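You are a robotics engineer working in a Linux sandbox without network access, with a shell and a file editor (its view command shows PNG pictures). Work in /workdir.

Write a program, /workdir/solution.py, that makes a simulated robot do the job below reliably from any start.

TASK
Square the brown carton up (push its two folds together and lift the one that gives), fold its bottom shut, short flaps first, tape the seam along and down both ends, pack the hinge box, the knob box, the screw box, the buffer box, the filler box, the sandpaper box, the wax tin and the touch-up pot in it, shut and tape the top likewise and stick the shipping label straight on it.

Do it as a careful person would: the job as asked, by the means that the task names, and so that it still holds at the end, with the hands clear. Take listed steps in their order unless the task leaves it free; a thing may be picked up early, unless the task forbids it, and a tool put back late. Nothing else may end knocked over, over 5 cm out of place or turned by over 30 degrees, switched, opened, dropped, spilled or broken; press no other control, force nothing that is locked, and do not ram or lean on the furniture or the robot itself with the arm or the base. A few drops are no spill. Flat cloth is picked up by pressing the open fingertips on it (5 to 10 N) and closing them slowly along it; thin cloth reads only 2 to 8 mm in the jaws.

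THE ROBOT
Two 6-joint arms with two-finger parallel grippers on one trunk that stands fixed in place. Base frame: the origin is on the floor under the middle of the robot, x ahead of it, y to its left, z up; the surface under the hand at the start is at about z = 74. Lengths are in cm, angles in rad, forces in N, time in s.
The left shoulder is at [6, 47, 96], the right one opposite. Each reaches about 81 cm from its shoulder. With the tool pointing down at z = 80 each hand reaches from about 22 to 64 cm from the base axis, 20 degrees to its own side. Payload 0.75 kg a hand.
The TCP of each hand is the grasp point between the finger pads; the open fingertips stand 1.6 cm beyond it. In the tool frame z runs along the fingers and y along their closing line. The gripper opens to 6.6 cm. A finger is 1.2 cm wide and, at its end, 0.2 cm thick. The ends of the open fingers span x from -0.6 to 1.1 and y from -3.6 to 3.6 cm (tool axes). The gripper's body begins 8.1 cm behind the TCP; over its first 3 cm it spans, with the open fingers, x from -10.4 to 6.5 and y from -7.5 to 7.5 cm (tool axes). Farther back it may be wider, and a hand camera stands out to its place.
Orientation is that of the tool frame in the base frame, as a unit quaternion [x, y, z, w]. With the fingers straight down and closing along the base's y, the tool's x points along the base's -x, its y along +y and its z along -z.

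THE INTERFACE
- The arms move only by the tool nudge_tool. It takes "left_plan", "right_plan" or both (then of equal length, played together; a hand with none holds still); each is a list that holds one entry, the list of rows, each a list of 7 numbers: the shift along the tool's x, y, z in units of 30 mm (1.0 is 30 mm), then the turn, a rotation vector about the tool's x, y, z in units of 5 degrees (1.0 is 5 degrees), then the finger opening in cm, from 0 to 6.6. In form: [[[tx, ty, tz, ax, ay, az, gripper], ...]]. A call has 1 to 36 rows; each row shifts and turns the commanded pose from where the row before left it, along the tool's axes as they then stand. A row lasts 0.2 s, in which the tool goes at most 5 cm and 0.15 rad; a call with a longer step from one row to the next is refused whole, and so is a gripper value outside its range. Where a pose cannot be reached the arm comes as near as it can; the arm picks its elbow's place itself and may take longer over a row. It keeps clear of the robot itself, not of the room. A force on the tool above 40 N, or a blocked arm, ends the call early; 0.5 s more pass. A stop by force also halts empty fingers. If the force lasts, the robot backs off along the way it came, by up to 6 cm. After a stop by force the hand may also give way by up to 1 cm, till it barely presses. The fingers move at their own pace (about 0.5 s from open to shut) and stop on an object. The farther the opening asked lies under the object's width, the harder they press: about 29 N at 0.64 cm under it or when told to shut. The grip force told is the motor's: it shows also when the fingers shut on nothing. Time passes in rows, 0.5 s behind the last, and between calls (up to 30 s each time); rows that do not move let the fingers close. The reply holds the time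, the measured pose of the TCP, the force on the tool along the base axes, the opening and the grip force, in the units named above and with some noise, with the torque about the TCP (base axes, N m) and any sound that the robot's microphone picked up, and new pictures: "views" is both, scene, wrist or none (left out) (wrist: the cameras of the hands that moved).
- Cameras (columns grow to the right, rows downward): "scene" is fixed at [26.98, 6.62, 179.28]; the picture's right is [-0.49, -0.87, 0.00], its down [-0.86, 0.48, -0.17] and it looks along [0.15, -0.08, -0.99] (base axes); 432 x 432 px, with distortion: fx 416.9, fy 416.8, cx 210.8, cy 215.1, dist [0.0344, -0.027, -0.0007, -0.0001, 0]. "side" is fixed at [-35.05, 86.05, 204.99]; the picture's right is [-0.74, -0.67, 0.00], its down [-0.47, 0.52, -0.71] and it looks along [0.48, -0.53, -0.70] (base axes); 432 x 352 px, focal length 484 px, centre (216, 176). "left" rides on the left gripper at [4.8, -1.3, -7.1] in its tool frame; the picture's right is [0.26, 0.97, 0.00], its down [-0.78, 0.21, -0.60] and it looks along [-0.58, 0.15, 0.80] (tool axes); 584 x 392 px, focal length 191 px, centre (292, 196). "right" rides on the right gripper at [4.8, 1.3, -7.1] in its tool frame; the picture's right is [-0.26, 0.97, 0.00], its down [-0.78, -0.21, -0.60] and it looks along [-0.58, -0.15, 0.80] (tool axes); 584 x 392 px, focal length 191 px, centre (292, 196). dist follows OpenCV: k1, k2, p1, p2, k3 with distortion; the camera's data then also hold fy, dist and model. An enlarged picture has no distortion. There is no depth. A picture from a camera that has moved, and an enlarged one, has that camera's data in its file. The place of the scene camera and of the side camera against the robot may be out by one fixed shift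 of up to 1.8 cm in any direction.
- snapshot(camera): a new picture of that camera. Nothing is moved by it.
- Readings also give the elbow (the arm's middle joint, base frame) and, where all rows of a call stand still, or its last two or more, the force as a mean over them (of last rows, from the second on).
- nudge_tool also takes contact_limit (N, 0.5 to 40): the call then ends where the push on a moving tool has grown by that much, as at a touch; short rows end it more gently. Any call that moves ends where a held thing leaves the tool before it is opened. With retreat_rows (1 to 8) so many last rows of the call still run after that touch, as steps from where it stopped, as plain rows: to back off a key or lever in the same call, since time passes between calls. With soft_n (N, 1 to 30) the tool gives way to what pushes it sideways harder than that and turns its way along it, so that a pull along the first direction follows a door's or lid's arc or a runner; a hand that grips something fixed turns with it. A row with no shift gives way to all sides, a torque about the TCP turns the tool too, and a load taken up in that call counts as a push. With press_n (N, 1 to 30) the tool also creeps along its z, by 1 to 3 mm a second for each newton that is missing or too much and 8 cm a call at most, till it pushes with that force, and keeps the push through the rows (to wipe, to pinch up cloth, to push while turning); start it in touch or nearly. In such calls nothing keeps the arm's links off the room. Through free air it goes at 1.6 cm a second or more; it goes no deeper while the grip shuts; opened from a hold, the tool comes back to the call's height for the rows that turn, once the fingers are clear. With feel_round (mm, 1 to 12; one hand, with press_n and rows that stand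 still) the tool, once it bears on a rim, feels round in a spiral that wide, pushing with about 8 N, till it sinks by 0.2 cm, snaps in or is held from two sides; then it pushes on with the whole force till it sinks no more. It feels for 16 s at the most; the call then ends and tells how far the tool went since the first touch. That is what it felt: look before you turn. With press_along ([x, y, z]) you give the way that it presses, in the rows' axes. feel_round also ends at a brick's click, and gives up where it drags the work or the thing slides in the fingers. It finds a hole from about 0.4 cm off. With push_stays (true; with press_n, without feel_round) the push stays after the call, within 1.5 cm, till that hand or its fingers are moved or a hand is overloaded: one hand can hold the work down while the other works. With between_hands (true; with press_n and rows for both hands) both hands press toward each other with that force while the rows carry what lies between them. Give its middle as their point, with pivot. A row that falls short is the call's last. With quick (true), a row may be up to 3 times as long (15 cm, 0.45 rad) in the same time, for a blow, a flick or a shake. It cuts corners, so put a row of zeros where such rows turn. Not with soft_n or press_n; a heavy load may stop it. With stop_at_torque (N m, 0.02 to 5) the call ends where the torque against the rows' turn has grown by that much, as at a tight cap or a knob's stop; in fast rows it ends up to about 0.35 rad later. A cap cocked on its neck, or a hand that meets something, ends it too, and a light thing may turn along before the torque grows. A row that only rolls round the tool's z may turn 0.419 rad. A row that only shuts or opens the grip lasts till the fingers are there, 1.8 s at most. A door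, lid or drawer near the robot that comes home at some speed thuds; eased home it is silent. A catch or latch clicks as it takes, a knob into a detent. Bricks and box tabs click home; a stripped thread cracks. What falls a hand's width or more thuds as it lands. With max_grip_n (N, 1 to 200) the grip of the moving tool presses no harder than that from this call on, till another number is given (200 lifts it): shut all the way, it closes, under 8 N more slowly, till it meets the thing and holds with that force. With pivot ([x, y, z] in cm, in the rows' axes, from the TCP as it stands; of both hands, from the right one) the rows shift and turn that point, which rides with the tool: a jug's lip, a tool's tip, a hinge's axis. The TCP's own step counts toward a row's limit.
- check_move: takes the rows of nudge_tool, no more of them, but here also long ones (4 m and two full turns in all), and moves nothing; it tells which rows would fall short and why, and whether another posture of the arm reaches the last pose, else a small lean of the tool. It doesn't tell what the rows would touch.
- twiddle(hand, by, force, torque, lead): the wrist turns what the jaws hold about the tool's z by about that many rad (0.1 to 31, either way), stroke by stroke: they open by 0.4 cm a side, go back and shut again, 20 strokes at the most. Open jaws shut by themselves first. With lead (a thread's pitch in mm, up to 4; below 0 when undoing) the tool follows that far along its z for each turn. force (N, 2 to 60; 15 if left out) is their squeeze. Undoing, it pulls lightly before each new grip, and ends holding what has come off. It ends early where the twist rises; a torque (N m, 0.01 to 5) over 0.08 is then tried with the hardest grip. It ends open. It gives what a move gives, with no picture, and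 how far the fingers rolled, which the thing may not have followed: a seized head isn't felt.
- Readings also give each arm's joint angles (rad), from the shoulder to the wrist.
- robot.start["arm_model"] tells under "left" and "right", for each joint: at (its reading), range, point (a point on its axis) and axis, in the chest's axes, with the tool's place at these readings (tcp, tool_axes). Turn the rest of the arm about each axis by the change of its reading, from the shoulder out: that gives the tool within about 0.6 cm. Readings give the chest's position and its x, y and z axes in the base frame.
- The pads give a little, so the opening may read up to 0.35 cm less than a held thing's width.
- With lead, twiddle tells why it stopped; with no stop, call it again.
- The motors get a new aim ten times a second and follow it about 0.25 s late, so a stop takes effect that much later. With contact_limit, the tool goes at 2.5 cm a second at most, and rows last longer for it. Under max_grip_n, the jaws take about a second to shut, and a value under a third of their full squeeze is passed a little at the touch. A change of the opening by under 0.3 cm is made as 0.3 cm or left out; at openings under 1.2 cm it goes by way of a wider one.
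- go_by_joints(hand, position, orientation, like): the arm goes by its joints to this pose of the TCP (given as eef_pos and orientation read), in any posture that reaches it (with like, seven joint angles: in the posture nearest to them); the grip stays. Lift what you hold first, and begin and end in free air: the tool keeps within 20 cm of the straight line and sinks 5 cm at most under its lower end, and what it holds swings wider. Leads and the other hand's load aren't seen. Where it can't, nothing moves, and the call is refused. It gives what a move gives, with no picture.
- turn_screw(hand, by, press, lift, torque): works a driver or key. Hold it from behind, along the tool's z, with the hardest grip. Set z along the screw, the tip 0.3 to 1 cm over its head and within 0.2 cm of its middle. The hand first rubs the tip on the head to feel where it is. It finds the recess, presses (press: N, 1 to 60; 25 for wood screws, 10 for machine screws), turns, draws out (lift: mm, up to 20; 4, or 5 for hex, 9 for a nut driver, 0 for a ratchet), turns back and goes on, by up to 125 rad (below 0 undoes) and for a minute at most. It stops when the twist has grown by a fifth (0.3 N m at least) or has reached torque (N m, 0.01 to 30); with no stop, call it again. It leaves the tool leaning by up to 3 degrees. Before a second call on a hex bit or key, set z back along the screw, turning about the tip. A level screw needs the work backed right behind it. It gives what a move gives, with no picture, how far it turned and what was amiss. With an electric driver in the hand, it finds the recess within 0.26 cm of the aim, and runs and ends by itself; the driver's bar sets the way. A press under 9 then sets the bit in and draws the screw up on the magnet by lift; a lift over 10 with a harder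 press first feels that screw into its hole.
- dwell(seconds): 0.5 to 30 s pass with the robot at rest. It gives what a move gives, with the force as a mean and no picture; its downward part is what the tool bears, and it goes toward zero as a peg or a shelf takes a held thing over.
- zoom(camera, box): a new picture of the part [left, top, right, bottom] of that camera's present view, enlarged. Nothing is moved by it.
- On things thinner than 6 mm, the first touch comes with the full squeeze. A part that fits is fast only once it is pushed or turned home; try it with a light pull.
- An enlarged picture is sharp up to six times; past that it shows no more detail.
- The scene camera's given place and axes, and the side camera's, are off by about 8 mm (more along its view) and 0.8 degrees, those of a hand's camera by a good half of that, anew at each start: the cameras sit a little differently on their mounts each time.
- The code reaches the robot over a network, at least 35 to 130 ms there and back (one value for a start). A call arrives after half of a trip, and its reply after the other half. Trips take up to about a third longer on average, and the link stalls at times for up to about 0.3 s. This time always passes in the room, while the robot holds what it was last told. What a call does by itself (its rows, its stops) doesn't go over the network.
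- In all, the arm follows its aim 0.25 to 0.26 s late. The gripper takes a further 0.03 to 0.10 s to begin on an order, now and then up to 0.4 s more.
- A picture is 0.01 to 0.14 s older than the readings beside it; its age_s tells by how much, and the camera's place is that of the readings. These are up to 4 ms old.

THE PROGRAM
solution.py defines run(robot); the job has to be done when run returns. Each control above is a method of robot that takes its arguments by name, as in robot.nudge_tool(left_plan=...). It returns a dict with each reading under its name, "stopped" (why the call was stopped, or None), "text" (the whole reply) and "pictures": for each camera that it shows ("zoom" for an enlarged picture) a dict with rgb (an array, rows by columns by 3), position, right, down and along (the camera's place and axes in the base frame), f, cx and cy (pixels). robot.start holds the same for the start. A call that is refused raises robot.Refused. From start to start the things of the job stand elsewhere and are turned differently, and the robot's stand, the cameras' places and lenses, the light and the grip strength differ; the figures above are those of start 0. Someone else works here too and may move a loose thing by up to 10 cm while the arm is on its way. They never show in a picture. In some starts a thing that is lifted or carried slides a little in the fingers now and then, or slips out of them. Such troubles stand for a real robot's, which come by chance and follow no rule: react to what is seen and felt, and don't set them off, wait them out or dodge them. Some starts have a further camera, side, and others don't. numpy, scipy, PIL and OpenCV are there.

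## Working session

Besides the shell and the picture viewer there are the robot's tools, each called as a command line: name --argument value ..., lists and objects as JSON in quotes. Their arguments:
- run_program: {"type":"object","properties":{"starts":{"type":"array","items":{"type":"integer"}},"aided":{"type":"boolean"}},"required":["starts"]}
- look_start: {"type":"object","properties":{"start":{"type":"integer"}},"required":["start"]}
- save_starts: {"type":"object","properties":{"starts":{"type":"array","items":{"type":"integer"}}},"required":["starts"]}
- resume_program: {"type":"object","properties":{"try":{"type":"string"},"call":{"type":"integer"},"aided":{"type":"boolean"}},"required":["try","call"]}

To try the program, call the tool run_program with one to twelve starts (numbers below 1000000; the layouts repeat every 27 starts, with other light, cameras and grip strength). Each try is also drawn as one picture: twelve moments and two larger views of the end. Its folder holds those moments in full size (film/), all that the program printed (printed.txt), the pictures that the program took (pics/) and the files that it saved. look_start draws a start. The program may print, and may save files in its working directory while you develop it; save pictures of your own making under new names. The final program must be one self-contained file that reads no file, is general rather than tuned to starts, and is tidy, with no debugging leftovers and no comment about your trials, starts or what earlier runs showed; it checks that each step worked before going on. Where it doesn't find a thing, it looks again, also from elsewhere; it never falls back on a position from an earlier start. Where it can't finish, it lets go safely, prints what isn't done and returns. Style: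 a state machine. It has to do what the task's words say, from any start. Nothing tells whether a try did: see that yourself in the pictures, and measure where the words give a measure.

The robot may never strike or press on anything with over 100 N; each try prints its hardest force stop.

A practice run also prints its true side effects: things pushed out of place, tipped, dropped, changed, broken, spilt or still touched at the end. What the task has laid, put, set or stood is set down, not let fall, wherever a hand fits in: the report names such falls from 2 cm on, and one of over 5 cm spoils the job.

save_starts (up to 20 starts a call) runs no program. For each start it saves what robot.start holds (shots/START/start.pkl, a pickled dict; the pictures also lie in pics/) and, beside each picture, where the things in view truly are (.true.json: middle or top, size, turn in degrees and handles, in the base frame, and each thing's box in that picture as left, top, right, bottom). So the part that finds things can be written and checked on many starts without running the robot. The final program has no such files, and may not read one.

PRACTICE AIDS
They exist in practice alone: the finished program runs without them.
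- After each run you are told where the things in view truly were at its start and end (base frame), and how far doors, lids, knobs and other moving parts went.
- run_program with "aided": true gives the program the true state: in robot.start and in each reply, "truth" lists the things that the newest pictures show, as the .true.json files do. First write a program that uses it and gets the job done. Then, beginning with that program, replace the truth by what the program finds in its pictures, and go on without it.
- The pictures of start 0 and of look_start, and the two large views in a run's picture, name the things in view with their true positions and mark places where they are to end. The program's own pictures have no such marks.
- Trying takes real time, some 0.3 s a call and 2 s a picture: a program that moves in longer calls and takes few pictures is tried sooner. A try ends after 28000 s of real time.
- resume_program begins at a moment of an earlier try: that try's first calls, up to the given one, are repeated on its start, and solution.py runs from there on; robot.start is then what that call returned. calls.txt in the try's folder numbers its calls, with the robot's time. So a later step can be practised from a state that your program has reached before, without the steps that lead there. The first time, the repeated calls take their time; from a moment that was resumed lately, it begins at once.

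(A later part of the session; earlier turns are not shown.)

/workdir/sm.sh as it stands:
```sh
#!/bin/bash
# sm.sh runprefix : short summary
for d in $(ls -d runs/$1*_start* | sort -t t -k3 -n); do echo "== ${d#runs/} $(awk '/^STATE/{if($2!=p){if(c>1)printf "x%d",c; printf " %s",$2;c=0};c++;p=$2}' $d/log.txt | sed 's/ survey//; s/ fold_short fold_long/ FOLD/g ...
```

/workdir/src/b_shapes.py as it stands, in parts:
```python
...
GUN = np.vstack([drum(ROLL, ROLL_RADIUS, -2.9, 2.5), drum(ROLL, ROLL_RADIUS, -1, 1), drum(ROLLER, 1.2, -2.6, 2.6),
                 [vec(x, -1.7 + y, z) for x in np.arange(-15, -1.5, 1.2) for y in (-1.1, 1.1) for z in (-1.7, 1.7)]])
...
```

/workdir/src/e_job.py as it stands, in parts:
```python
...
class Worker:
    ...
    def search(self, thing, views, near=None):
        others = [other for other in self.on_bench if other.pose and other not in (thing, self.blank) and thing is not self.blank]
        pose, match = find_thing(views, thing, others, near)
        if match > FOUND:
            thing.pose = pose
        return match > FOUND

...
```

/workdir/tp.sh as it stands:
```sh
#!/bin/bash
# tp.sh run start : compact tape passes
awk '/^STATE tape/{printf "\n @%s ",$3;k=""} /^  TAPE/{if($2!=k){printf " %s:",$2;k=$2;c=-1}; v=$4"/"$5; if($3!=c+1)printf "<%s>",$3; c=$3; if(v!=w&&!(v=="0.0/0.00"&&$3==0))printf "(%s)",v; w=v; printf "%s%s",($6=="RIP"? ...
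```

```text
truly, at the start (base frame, cm): brown carton middle [41.3, -1.5, 74.2], turned -80.0 degrees; hinge box middle [38.4, 34.6, 75.8], turned 89.0 degrees; brown carton inside top [36.9, -2.3, 82.8], turned -80.0 degrees; knob box middle [31.0, 19.5, 76.0], turned -25.0 degrees; screw box middle [62.6, 38.6, 75.4], turned -33.0 degrees; buffer box middle [59.4, 29.4, 75.1], turned 32.0 degrees; filler box middle [61.2, 8.8, 75.1], turned -165.0 degrees; sandpaper box middle [48.9, 29.8, 75.2], turned 11.0 degrees; wax tin middle [55.7, 17.5, 75.3], turned 133.0 degrees; touch-up pot middle [45.0, 20.3, 76.0], turned 128.0 degrees; shipping label middle [66.2, -25.7, 81.5], turned -92.0 degrees; end rail middle [39.0, 47.5, 84.3], turned -90.0 degrees; middle rail middle [45.5, 47.5, 84.3], turned -90.0 degrees; pin hinge middle [30.5, 44.7, 76.0], turned -90.0 degrees; end rail middle [52.0, 47.5, 84.3], turned -90.0 degrees; brown carton left bottom flap middle [31.8, 0.4, 74.9], turned to 0.0 degrees (shut 90.0, open 0.0)
truly, at the end (base frame, cm): brown carton middle [41.0, -1.4, 79.2], turned -34.0 degrees; hinge box middle [38.7, -5.3, 76.3], turned 148.0 degrees; brown carton inside top [36.2, -8.6, 74.8], turned -34.0 degrees; knob box middle [34.3, -11.8, 76.3], turned -32.0 degrees; screw box middle [35.1, -11.9, 79.7], turned -34.0 degrees; buffer box middle [30.9, -1.4, 75.8], turned 146.0 degrees; filler box middle [45.2, -9.3, 75.8], turned 144.0 degrees; sandpaper box middle [27.4, -7.8, 76.0], turned -43.0 degrees; wax tin middle [41.8, -16.5, 76.0], turned -173.0 degrees; touch-up pot middle [38.7, -5.5, 80.1], turned 97.0 degrees; shipping label middle [38.3, -5.2, 84.5], turned -122.0 degrees; end rail middle [39.0, 47.5, 84.3],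 turned -90.0 degrees; brown carton back top flap middle [33.9, -12.3, 84.3], turned to 90.0 degrees (shut 90.0, open 0.0); middle rail middle [45.5, 47.5, 84.3], turned -90.0 degrees; brown carton back wall middle [31.5, -15.9, 79.2], turned to 90.6 degrees (shut 90.0, open 0.0); pin hinge middle [30.5, 44.7, 76.0], turned -90.0 degrees
truly, parts that move: brown carton left bottom flap turns from 90 (shut) to 0 (open) degrees: 0 at the start, 0 to 172 on the way, 89.7 at the end; brown carton back bottom flap turns from 90 (shut) to 0 (open) degrees: 0 at the start, -2.5 to 90.7 on the way, 90.3 at the end; brown carton right bottom flap turns from 90 (shut) to 0 (open) degrees: -0 at the start, -0 to 172 on the way, 89.8 at the end; brown carton front bottom flap turns from 90 (shut) to 0 (open) degrees: 0 at the start, -0.9 to 90.3 on the way, 90 at the end; brown carton back wall turns from 90 (shut) to 0 (open) degrees: 178 at the start, 45 to 178 on the way, 90.6 at the end; brown carton right wall turns from 90 (shut) to 0 (open) degrees: 2 at the start, 2 to 135 on the way, 89.4 at the end; brown carton right top flap turns from 90 (shut) to 0 (open) degrees: -0 at the start, -0 to 139.6 on the way, 90 at the end; brown carton back top flap turns from 90 (shut) to 0 (open) degrees: 0 at the start, 0 to 90.3 on the way, 90 at the end

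start 161: the program ran to its end; ended at 1322 s after 750 calls; force stops 0; side effects: none; picture: runs/093_start161/film.png
truly, at the start (base frame, cm): brown carton middle [41.0, 6.5, 74.2], turned -90.0 degrees; hinge box middle [31.1, 32.2, 75.8], turned 166.0 degrees; brown carton inside top [36.5, 6.5, 82.8], turned -90.0 degrees; knob box middle [32.8, 42.3, 76.0], turned -80.0 degrees; screw box middle [46.2, 28.0, 75.4], turned -4.0 degrees; buffer box middle [62.8, 19.3, 75.1], turned 115.0 degrees; filler box middle [64.3, 8.0, 75.1], turned 42.0 degrees; sandpaper box middle [48.6, 42.9, 75.2], turned 95.0 degrees; wax tin middle [55.0, 21.6, 75.3], turned 7.0 degrees; touch-up pot middle [60.3, 36.2, 76.0], turned -81.0 degrees; shipping label middle [65.5, -18.0, 81.5], turned -90.0 degrees; middle rail middle [45.5, 52.5, 84.3], turned -90.0 degrees; end rail middle [39.0, 52.5, 84.3], turned -90.0 degrees; end rail middle [52.0, 52.5, 84.3], turned -90.0 degrees; brown carton back bottom flap middle [31.6, -10.5, 75.2], turned to 0.0 degrees (shut 90.0, open 0.0); brown carton front bottom flap middle [31.6, 6.5, 74.2], turned to 0.0 degrees (shut 90.0, open 0.0)
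truly, at the end (base frame, cm): brown carton middle [41.8, -0.6, 79.2], turned -30.0 degrees; hinge box middle [39.5, -4.8, 76.3], turned -26.0 degrees; brown carton inside top [37.4, -8.1, 74.8], turned -30.0 degrees; knob box middle [35.8, -11.1, 76.3], turned 151.0 degrees; screw box middle [36.2, -11.3, 79.7], turned -30.0 degrees; buffer box middle [47.0, -9.2, 75.8], turned 143.0 degrees; filler box middle [42.6, -14.8, 75.8], turned -27.0 degrees; sandpaper box middle [29.3, -8.3, 76.0], turned 149.0 degrees; wax tin middle [31.8, -1.0, 76.0], turned -81.0 degrees; touch-up pot middle [39.1, -5.1, 80.1], turned -110.0 degrees; shipping label middle [25.2, -5.3, 84.4], turned 59.0 degrees; brown carton back top flap middle [35.4, -12.0, 84.3], turned to 89.5 degrees (shut 90.0, open 0.0); end rail middle [39.0, 52.5, 84.3], turned -90.0 degrees; brown carton back wall middle [33.2, -15.7, 79.2], turned to 90.7 degrees (shut 90.0, open 0.0); brown carton right top flap middle [44.3, -12.2, 83.9], turned to 89.8 degrees (shut 90.0, open 0.0); middle rail middle [45.5, 52.5, 84.3], turned -90.0 degrees
truly, parts that move: brown carton back bottom flap turns from 90 (shut) to 0 (open) degrees: 0 at the start, -2.6 to 90.7 on the way, 90 at the end; brown carton front bottom flap turns from 90 (shut) to 0 (open) degrees: 0 at the start, 0 to 90.3 on the way, 90 at the end; brown carton left bottom flap turns from 90 (shut) to 0 (open) degrees: 0 at the start, 0 to 172 on the way, 89.7 at the end; brown carton right bottom flap turns from 90 (shut) to 0 (open) degrees: -0 at the start, -0 to 172 on the way, 89.7 at the end; brown carton left wall turns from 90 (shut) to 0 (open) degrees: 2 at the start, 2 to 90.3 on the way, 89.3 at the end; brown carton back wall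 turns from 90 (shut) to 0 (open) degrees: 178 at the start, 45 to 178 on the way, 90.7 at the end; brown carton left top flap turns from 90 (shut) to 0 (open) degrees: 0 at the start, -1.1 to 139.7 on the way, 89.8 at the end; brown carton front top flap turns from 90 (shut) to 0 (open) degrees: 0 at the start, 0 to 90.3 on the way, 90.1 at the end
```

```bash
cd /workdir; ./sm.sh 093 '' 6; for s in 135 139 141 142 144 145 148 150 153 155 158 161; do echo -n "$s"; ./tp.sh 093 $s | cut -c1-330; done
```

```text
== 093_start135  clearx2 OPEN stand FOLD TAPE turn_over packx3 R assess packx3 R assess packx6 FOLD TAPE LABEL | done 609 t 1174 | wall 85 
TROUBLE pack 290 the fingers missed the buffer box [2300, 1929]
  NOTE 329 pick:1933 row 4 (left hand): the held thing left the tool; the commanded pose is now the measured one
TROUBLE pack 329 row 4 (left hand): the held thing left the tool; the commanded pose is now the measured one [2300, 1933]
== 093_start139  clear R clearx2 OPEN stand FOLD TAPE turn_over packx5 R assess packx4 R assess pack R assess pack R assess pack R assess pack give_up | done 481 t 877 | wall 86 
  NOTE 17 put_down:1948 heard: thud row 5 (left hand): the held thing left the tool; the commanded pose is now the measured one
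TROUBLE clear 17 row 5 (left hand): the held thing left the tool; the commanded pose is now the measured one [1846, 1864]
  NOTE 361 pick:1933 row 4 (left hand): the held thing left the tool; the commanded pose is now the measured one
TROUBLE pack 361 row 4 (left hand): the held thing left the tool; the commanded pose is now the measured one [2300, 1933]
TROUBLE pack 429 the buffer box is out of reach [2299, 1875]
TROUBLE pack 440 the buffer box is out of reach [2299, 1875]
== 093_start141  clearx2 OPEN stand FOLD TAPE TAPE turn_over packx3 R assess packx8 FOLD TAPE TAPE | take_label 862 t 1361 | wall 86 
TROUBLE pack 454 the fingers missed the wax tin [2300, 1929]
== 093_start142  clearx2 OPEN square assess stand FOLD TAPE TAPE TAPE turn_over packx9 FOLD TAPE take_label R assess take_label lay_label press_label R assess press_label | finish 841 t 1379 | wall 34 88 
  NOTE 35 park:1588 heard: thud
  NOTE 770 take_label:2340 right hand out of reach, approached as far as the arm can: row 15 (row 15: the arm can't take that pose
TROUBLE take_label 770 right hand out of reach, approached as far as the arm can: row 15 (row 15: the arm can't take that pose fro
  NOTE 805 press_label:2378 right hand out of reach, approached as far as the arm can: row 15 (row 15: the arm can't take that pos
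TROUBLE press_label 805 right hand out of reach, approached as far as the arm can: row 15 (row 15: the arm can't take that pose fr
== 093_start144  clearx2 OPEN stand FOLD TAPE turn_over packx10 FOLD TAPE LABEL | done 560 t 1039 | wall 85 
== 093_start145  clearx2 OPEN stand FOLD TAPE turn_over packx5 R assess pack R assess packx5 FOLD TAPE TAPE LABEL | done 738 t 1328 | wall 85 
TROUBLE pack 323 the fingers missed the knob box [2300, 1929]
  NOTE 345 stow:2310 row 4 (left hand): the held thing left the tool; the commanded pose is now the measured one
TROUBLE pack 345 row 4 (left hand): the held thing left the tool; the commanded pose is now the measured one [2302, 2310]
== 093_start148  clearx2 OPEN stand FOLD TAPE fetch_gun tape R assess fetch_gun tape Rx3 assess fetch_gun tape Rx2 give_up | done 502 t 949 | wall 85 
TROUBLE tape 326 the tape does not stick [2189, 1770]
  NOTE 393 tape:2183 row 10 (right hand): the arm was blocked; the commanded pose is now the measured one
TROUBLE tape 393 row 10 (right hand): the arm was blocked; the commanded pose is now the measured one [2183, 1709]
TROUBLE recover 401 row 5 (right hand):  40 N
  NOTE 405 draw_back:1603 row 3 (right hand): the arm was blocked; the commanded pose is now the measured one
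  NOTE 406 draw_back:1603 row 4 (right hand): the arm was blocked; the commanded pose is now the measured one
== 093_start150  clearx2 OPEN stand FOLD TAPE turn_over packx2 R assess packx7 R assess pack R assess pack R assess pack R assess pack R assess pack give_up | done 506 t 905 | wall 86 
  NOTE 286 stow:2310 heard: thud row 8 (left hand): the held thing left the tool; the commanded pose is now the measured one
TROUBLE pack 286 row 8 (left hand): the held thing left the tool; the commanded pose is now the measured one [2302, 2310]
TROUBLE pack 400 the screw box does not slide [2299, 1875]
TROUBLE pack 419 the screw box does not slide [2299, 1875]
TROUBLE pack 440 the screw box does not slide [2299, 1875]
TROUBLE pack 461 the screw box does not slide [2299, 1875]
== 093_start153  clearx3 OPEN stand FOLD TAPE turn_over packx9 FOLD TAPE TAPE fetch_gun tape | return_gun 821 t 1394 | wall 86 
== 093_start155  clearx2 OPEN stand FOLD TAPE turn_over packx9 FOLD TAPE LABEL | done 565 t 1006 | wall 86 
== 093_start158  clearx2 OPEN stand FOLD TAPE turn_over packx9 FOLD TAPE LABEL | done 577 t 1043 | wall 91 
== 093_start161  clearx2 OPEN stand FOLD TAPE turn_over packx6 R assess packx5 FOLD TAPE take_label lay_label press_label R assess take_label lay_label press_label Rx2 assess take_label R assess take_label R assess take_label give_up | done 750 t 1322 | wall 87 
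TROUBLE pack 318 the filler box does not slide [2299, 1875]
TROUBLE press_label 566 the label is not on the carton [2384, 2396]
TROUBLE press_label 609 the label is not on the carton [2375, 2396]
  NOTE 614 park:1588 right hand out of reach, approached as far as the arm can: row 1 (row 1: the arm can't take that pose from th
TROUBLE recover 614 right hand out of reach, approached as far as the arm can: row 1 (row 1: the arm can't take that pose from thi
TROUBLE take_label 670 the shipping label is nowhere to be seen [2334, 1661]
135
 @121  N:*-*- S:*--*-*-*-*-*-*-*-*-*-*-* F:-*--* =16 TROUBLE  TROUBLE 
 @470  N:*--* S:*-*-*-*-*-*-*-*-*-*-*-*- F:--<0>(0.0/0.40)-<2>(0.0/0.00)*-* =16
139 TROUBLE 
 @153  N:*--* S:*---<2>(0.0/0.40)-<2>(1.0/0.30)*--*-**--*-*-*-**---<20>(1.0/0.40)**-* F:(1.0/0.00)*--* =17 TROUBLE  TROUBLE  TROUBLE  TROUBLE  TROUBLE  TROUBLE 
141
 @134  N:-<0>(0.0/0.40)-<0>(1.0/0.30)*---<2>(1.0/0.40)*- S:(1.0/0.00)--<0>(1.0/0.40)-<0>(2.0/0.30)-<0>(0.0/0.30)-<2>(1.0/0.00)*--*-*--*---<12>(1.0/0.40)*-*---<16>-<16>(2.0/0.40)-<16>(0.0/0.40)*---<18>*-*---<22>*-<23.4>-<23.4>(1.0/0.40)-<23.4>(-1.0/0.40)* F:(-1.0/0.00)-*--* =15
 @280  N:-<0>(0.0/0.40)*-*- S:--<0>(0.0/0.40)*---<2>-<2>(1.0/0.40)-<2>(-1.0/0.40)-<4>(0.0/0.40)**-*-*-*-*--*-*-**-* F:-*---<3>(0.0/0.40)*- =16 TROUBLE 
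 @607  N:-<0>(0.0/0.40)*-*- S:-*-*---<5>(0.0/0.40)-<5>(1.0/0.30)*---<7>(1.0/0.40)*--*---<12>-<12>(2.0/0.40)-<12>(0.0/0.40)-<14>(1.0/0.40)---<15>-<15>(2.0/0.40)-<15>(0.0/0.40)-<17>(1.0/0.40)---<18>-<18>(2.0/0.40)-<18>(0.0/0.40)*S-**--<23.4>* F:-**-- =13
 @751  N:*-*- S:*-*-*--*--*---<12>(0.0/0.40)*-*-*--*-**-<23.4>-<23.4>(1.0/0.40)-<23.4>(-1.0/0.40)- F:**--* =16
142
 @125  N:-<0>(0.0/0.40)***- S:-**--*--*--**-*-*-*--**- F:--<0>(0.0/0.40)-<2>(0.0/0.00)---<3>(0.0/0.40)- =14
 @238  N:*---<2>(0.0/0.40)-<2>(1.0/0.30)-<2>(-1.0/0.30)*- S:(-1.0/0.00)*-*-*--**---<10>(-1.0/0.40)*-*-*-*-*-*-*- F:(-1.0/0.00)--<0>(-1.0/0.40)-<2>(-1.0/0.00)---<3>(-1.0/0.40)- =14
 @362  N:**-- S:*--*-*--**-**---<14>(0.0/0.40)*-*--**-*- F:--<0>(0.0/0.40)*---<2>-<4>- =15
 @664  N:-<0>(0.0/0.40)**-* S:*-*-*-*--*-*---<13>(0.0/0.40)**--**-*--* F:*--* =17 TROUBLE  TROUBLE 
144
 @129  N:*-*- S:*--*-*-*---<9>(0.0/0.40)*-*-*-**--**--* F:*** =17
 @418  N:*--* S:*-*-*-*-*-*-*-*-*-*-*-*- F:*---<2>(0.0/0.40)*-* =17
145
 @136  N:**-* S:*--*-*-*-*-*-*-*-*-*-*-* F:** =17 TROUBLE  TROUBLE 
 @480  N:*---<2>(0.0/0.40)*- S:-**-*--*--*--*--*---<18>(0.0/0.40)*-*-*-<23.4>-<23.4>(1.0/0.40)-<23.4>(-1.0/0.40)- F:--*-* =14
 @604  N:*-** S:*-*-*-*-*-*-*--**-*-*-*- F:-** =17
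148
 @137  N:*--* S:*--*-*-*-*---<11>(0.0/0.40)-<11>(1.0/0.30)-<11>(-1.0/0.30)-<13>(0.0/0.00)*-*-*-*-*-* F:*-*- =15
 @251  N:-<0>(0.0/0.40)-<0>(1.0/0.30)-<0>(-1.0/0.30)-(0.0/0.00)---<2>(0.0/0.40)** S:*-*---<4>(0.0/0.40)-<4>(1.0/0.30)-<4>(-1.0/0.30)-<6>(0.0/0.00)---<7>(0.0/0.40)-<7>(1.0/0.30)-<7>(-1.0/0.30)-<9>(0.0/0.00)-*---<12>(0.0/0.40)-<12>(1.0/0.30)-<12>(-1.0/0.30)- TROUBLE 
 @365  N:-<0>(0.0/0.40)-<0>(1.0/0.30)-<0>(-1.0/0.30)-(0.0/0.00)---<2>(0.0/0.40)-<2>(1.0/0.30)-<2>(-1.0/0.30)- TROUBLE  TROUBLE  TROUBLE 
 @436  N:-<0>(0.0/0.40)-<0>(1.0/0.30)-<0>(-1.0/0.30)-(0.0/0.00)---<2>(0.0/0.40)-<2>(1.0/0.30)-<2>(-1.0/0.30)- S:---<1>(0.0/0.40)-<1>(1.0/0.30)-<1>(-1.0/0.30)- TROUBLE  TROUBLE  TROUBLE 
150
 @125  N:**-- S:*--*-*-*-*--**-*--**-*-* F:**---<3>(0.0/0.40)* =17 TROUBLE  TROUBLE  TROUBLE  TROUBLE  TROUBLE  TROUBLE  TROUBLE 
153
 @159  N:**-* S:*-*-*-*-*-*-*-*-*-*-*-*- F:*---<2>(0.0/0.40)-<4>(0.0/0.00)-<4.4>(0.0/0.40)- =16
 @477  N:*--* S:*-*---<4>(0.0/0.40)-<4>(1.0/0.30)-<4>(-1.0/0.30)-<6>(0.0/0.00)-**-*--*-*--*-*-*-<23.4>(0.0/0.40)-<23.4>(1.0/0.30)-<23.4>(-1.0/0.30)- F:-*---<3>(0.0/0.40)*-<4.4>- =14
 @604  N:-<0>(0.0/0.40)**-* S:***---<4>(0.0/0.40)*--*-*---<11>*-**--**--*-- F:-<0>(0.0/0.40)-(0.0/0.00)---<2>(0.0/0.40)-<4>(0.0/0.00)- =15
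 @728  N:-<0>(0.0/0.40)**-* S:-*-*--**-*-*-*-*-*-*-*-- F:-<0>(0.0/0.40)*-*--<4.4>-
155
 @133  N:*---<2>(0.0/0.40)** S:-*--**--*-**-*---<15>(0.0/0.40)*-*-*-*-* F:*-* =17
 @429  N:*-*- S:*-*-*-*-*-*-*-*--**-*-*- F:*-*-* =17
158
 @116  N:*-*- S:*--*-*-*-*-*---<13>(0.0/0.40)*-*--**-*-* F:-*-*- =16
 @429  N:**-* S:**-*--*-*---<10>(0.0/0.40)-<10>(1.0/0.30)-<10>(-1.0/0.30)-<12>(0.0/0.00)*-*-*-*-*---<22>(0.0/0.40)** F:-*-* =17
161
 @105  N:*--* S:*--*-*-*-*-*-*-*-*--*---<22>(0.0/0.40)** F:-*-*- =16 TROUBLE 
 @437  N:*-** S:**-*-*-*-*-*-*-*--*-*-*- F:-** =17 TROUBLE  TROUBLE  TROUBLE  TROUBLE  TROUBLE  TROUBLE 
```

```bash
cd /workdir && cat > tq.py <<'EOF'
import re,sys,glob,numpy as np
np.set_printoptions(precision=1,suppress=True,linewidth=200)
def passes(f):
    P=[]; last=None
    for l in open(f):
        if l.startswith('STATE tape'): P.append(dict(n=l.split()[2],rows=[],gun=''))
        m=re.match(r'\d+ \d+ \w+:\d+ +r \[([^]]*)\] e\[([^]]*)\] F\[([^]]*)\]',l)
        if m: last=[np.array(m[k].split(),float) for k in(1,2,3)]
        if l.startswith('  GUN') and P: P[-1]['gun']=l.strip()
        if l.startswith('  TAPE'):
            w=l.split(); b=[np.array(x.split(),float) for x in re.findall(r'\[([^]]*)\]',l)]
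            P[-1]['rows'].append(dict(st=w[1],cm=float(w[2]),aside=float(w[3]),deeper=float(w[4]),rip=w[5]=='RIP',n=int(w[6]),true=None if w[8]=='.' else np.array(w[8].split(',')[:3],float),trim=b[0],seat=b[1],est=b[2],e=last[1],F=last[2],m=float(re.search(r' m([\d.]+)',l)[1])))
    return P
if __name__=='__main__':
  for f in sorted(glob.glob('runs/%s_*/log.txt'%sys.argv[1])):
    for p in passes(f):
        o=''
        for st in 'NSF':
            R=[r for r in p['rows'] if r['st']==st]; T=[r for r in R if r['true'] is not None and r['deeper']==0]
            if T: o+=' %s x %.1f (%+.1f) '%(st,np.mean([r['true'][0] for r in T]),np.mean([r['est'][0]-r['true'][0] for r in T]))+('z%.2f e%.1f F%.0f'%(np.mean([r['true'][2] for r in T[1:]]),np.mean([r['e'][2] for r in T[1:]]),np.mean([r['F'][2] for r in T[1:]])) if st=='S' and len(T)>1 else 'y%.1f'%np.mean([r['true'][1] for r in T]))+' sw%.0f|'%R[-1]['seat'][2]
        print(f[14:17],p['n'],len(p['rows']),'=%d'%p['rows'][-1]['n'] if p['rows'] else '',o)
EOF
python3 tq.py 093
```

```text
135 121 33 =16  N x -0.1 (-0.7) y-13.8 sw1| S x 0.0 (-0.1) z1.40 e0.0 F5 sw-4| F x -0.1 (+0.3) y13.2 sw-6|
135 470 34 =16  N x 0.1 (-0.9) y-13.6 sw-1| S x 0.2 (-0.3) z1.42 e-0.1 F5 sw-10| F x -0.2 (+0.7) y13.5 sw-8|
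139 153 37 =17  N x 0.2 (-1.0) y-13.9 sw-1| S x 0.4 (-0.4) z1.50 e-0.3 F2 sw-7| F x 0.3 (+1.0) y13.3 sw-8|
141 134 53 =15  N x -0.9 (-0.5) y-13.8 sw-3| S x 1.0 (-0.1) z1.38 e-0.6 F1 sw-8| F x -1.4 (+0.5) y13.3 sw-15|
141 280 41 =16  N x -0.8 (-0.3) y-13.9 sw-2| S x 0.1 (+0.0) z1.40 e-0.4 F3 sw-4| F x -0.3 (+0.6) y13.3 sw-10|
141 607 50 =13  N x -0.7 (-0.6) y-13.8 sw-2| S x -0.1 (-0.2) z1.55 e-0.7 F-2 sw-6| F x -0.3 (+0.6) y13.3 sw-7|
141 751 38 =16  N x -0.5 (-0.3) y-13.7 sw2| S x -0.3 (+0.2) z1.52 e-0.8 F2 sw-1| F x -0.4 (+0.8) y13.2 sw-1|
142 125 36 =14  N x -0.4 (-1.0) y-13.8 sw-2| S x 0.4 (-0.5) z1.58 e-0.3 F1 sw-9| F x 0.4 (-0.1) y13.5 sw-10|
142 238 41 =14  N x -0.0 (-0.8) y-13.9 sw-1| S x -0.1 (-1.1) z1.57 e-0.2 F3 sw-10| F x -0.6 (+0.1) y13.3 sw-11|
142 362 38 =15  N x -0.2 (-0.8) y-13.8 sw1| S x 0.3 (-0.3) z1.57 e-0.3 F3 sw-2| F x 0.3 (+0.3) y13.0 sw-4|
142 664 35 =17  N x -0.5 (-0.8) y-13.7 sw1| S x 0.3 (-0.4) z1.48 e-0.4 F0 sw-9| F x 0.1 (+0.5) y13.3 sw-8|
144 129 33 =17  N x -0.4 (-0.4) y-13.8 sw2| S x -0.1 (-0.1) z1.42 e-0.2 F2 sw-0| F x -0.2 (+0.6) y13.2 sw-0|
144 418 35 =17  N x -0.3 (-0.6) y-13.7 sw2| S x 0.0 (+0.0) z1.40 e-0.1 F5 sw-2| F x 0.1 (+0.3) y13.3 sw-3|
145 136 30 =17  N x 0.2 (-1.2) y-13.9 sw0| S x 0.4 (-0.4) z1.38 e0.4 F4 sw-0| F x 0.1 (+0.4) y13.2 sw-2|
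145 480 40 =14  N x -0.1 (-0.7) y-13.6 sw-2| S x 0.1 (-0.2) z1.43 e-0.5 F0 sw-9| F x -0.2 (+0.5) y13.3 sw-9|
145 604 31 =17  N x -0.4 (-0.3) y-13.5 sw2| S x 0.0 (-0.0) z1.48 e-0.1 F4 sw-2| F x 0.3 (+0.1) y13.4 sw-2|
148 137 35 =15  N x 0.0 (-1.0) y-13.7 sw0| S x 0.2 (-0.3) z1.35 e0.2 F4 sw-6| F x -0.1 (+0.5) y13.6 sw-8|
148 251 32 =5  N x 0.8 (-1.6) y-13.7 sw5| S x -1.7 (+1.1) z-2.84 e-0.0 F2 sw-25|
148 365 10 =0  N x -5.5 (+1.9) y-14.1 sw-56|
148 436 16 =0  N x -10.8 (+3.9) y-0.3 sw-56| S x -6.3 (+3.8) z1.45 e1.4 F3 sw-56|
150 125 34 =17  N x -0.0 (-0.9) y-13.8 sw-1| S x 0.2 (-0.2) z1.39 e-0.1 F3 sw-2| F x 0.3 (-0.1) y13.3 sw-10|
153 159 35 =16  N x 0.5 (-1.2) y-13.8 sw-1| S x 0.3 (-0.7) z1.40 e0.1 F7 sw-16| F x -0.0 (+0.5) y13.3 sw-13|
153 477 42 =14  N x 0.2 (-0.9) y-13.6 sw-2| S x -0.1 (-0.2) z1.44 e0.3 F5 sw-13| F x -0.2 (+0.6) y13.6 sw-14|
153 604 40 =15  N x -0.3 (-0.9) y-13.6 sw-0| S x -0.0 (-0.6) z1.40 e0.4 F4 sw-15| F x 0.2 (+0.2) y13.9 sw-16|
153 728 36 =16  N x 0.1 (-2.0) y-13.3 sw-5| S x -0.0 (-0.0) z1.46 e0.4 F5 sw-16| F x -0.3 (+0.5) y13.6 sw-16|
155 133 35 =17  N x 0.2 (-1.0) y-13.9 sw-2| S x 0.1 (-0.2) z1.47 e-0.2 F2 sw-8| F x -0.9 (+1.0) y13.3 sw-10|
155 429 33 =17  N x -0.2 (-0.5) y-13.8 sw0| S x -0.2 (+0.1) z1.44 e-0.1 F5 sw-8| F x -0.3 (+0.7) y13.4 sw-7|
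158 116 35 =16  N x -0.4 (-0.6) y-13.8 sw1| S x -0.1 (-0.0) z1.44 e-0.2 F3 sw-2| F x 0.2 (+0.3) y13.2 sw-3|
158 429 37 =17  N x -0.3 (-0.7) y-13.6 sw1| S x -0.0 (-0.2) z1.44 e-0.2 F2 sw-6| F x 0.1 (+0.4) y13.3 sw-5|
161 105 35 =16  N x -0.1 (-0.7) y-13.9 sw0| S x -0.1 (+0.0) z1.47 e-0.3 F2 sw0| F x -0.4 (+0.6) y13.2 sw-3|
161 437 31 =17  N x 0.2 (-1.0) y-13.5 sw3| S x -0.2 (+0.0) z1.48 e0.2 F8 sw-6| F x -0.3 (+1.0) y13.2 sw-4|
```

```bash
cd /workdir; ls; wc -l src/*.py; cat x.py; cat mk.sh; cat sm.sh
```

```text
__pycache__
ba.py
cal.py
dr.sh
dry.py
e1.py
e2.py
e3.py
ed.py
exp
extra.pkl
far_tab.py
geo.py
h1.py
lag.py
lag2.py
lag3.py
lay.py
lg.py
lg.sh
mk.sh
p1.py
pics
rect.py
res.py
runs
shots
sm.sh
solution.py
src
src_c13
src_c16
src_c17
src_c18
src_c9
st.sh
start0
t2.py
t3.py
t4.py
t5.py
t_cal.py
t_far.py
t_gun.py
t_hold.py
t_hold2.py
t_hold3.py
t_hold4.py
t_hold5.py
t_hold6.py
t_hold7.py
t_reach.py
t_rect.py
t_slot.py
t_sur.py
t_vis.py
t_wax.py
t_wax2.py
tl.sh
tools.py
tp.sh
tq.py
tv.py
v
x.py
x0.py
   394 src/a_base.py
   155 src/b_shapes.py
   437 src/c_vision.py
   549 src/d_plan.py
   226 src/dev.py
   931 src/e_job.py
    38 src/kin.py
    31 src/x0.py
  2761 total
TRUE_ROLLER=True
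STOP_AT=None
CUT=1350
PATIENCE=6
#!/bin/bash
cat src/[a-e]_*.py src/dev.py "$@" > solution.py; python3 -m py_compile solution.py
#!/bin/bash
# sm.sh runprefix : short summary
for d in $(ls -d runs/$1*_start* | sort -t t -k3 -n); do echo "== ${d#runs/} $(awk '/^STATE/{if($2!=p){if(c>1)printf "x%d",c; printf " %s",$2;c=0};c++;p=$2}' $d/log.txt | sed 's/ survey//; s/ fold_short fold_long/ FOLD/g; s/ fetch_gun tape return_gun check_seam/ TAPE/g; s/ take_label lay_label press_label finish/ LABEL/; s/ open_up assess/ OPEN/g; s/ recover/ R/g' | cut -c1-300) | $(grep -E '^END' $d/log.txt | cut -d' ' -f2-5) | wall $(grep 'CARTON assess lying' $d/log.txt | sed -E 's/.*wall \[([0-9]*).*/\1/' | head -6| tr '\n' ' ')"; grep -E "^TROUBLE|^FAIL|NOTE${2:+|$2}" $d/log.txt | grep -vE "NOTE.*(passed its limit|heard: snap, rip)" | sed 's/ (the readings are.*//; s/the force on the tool passed its limit at//; s/stopped in //' | cut -c1-130 | head -${3:-5}; done
```

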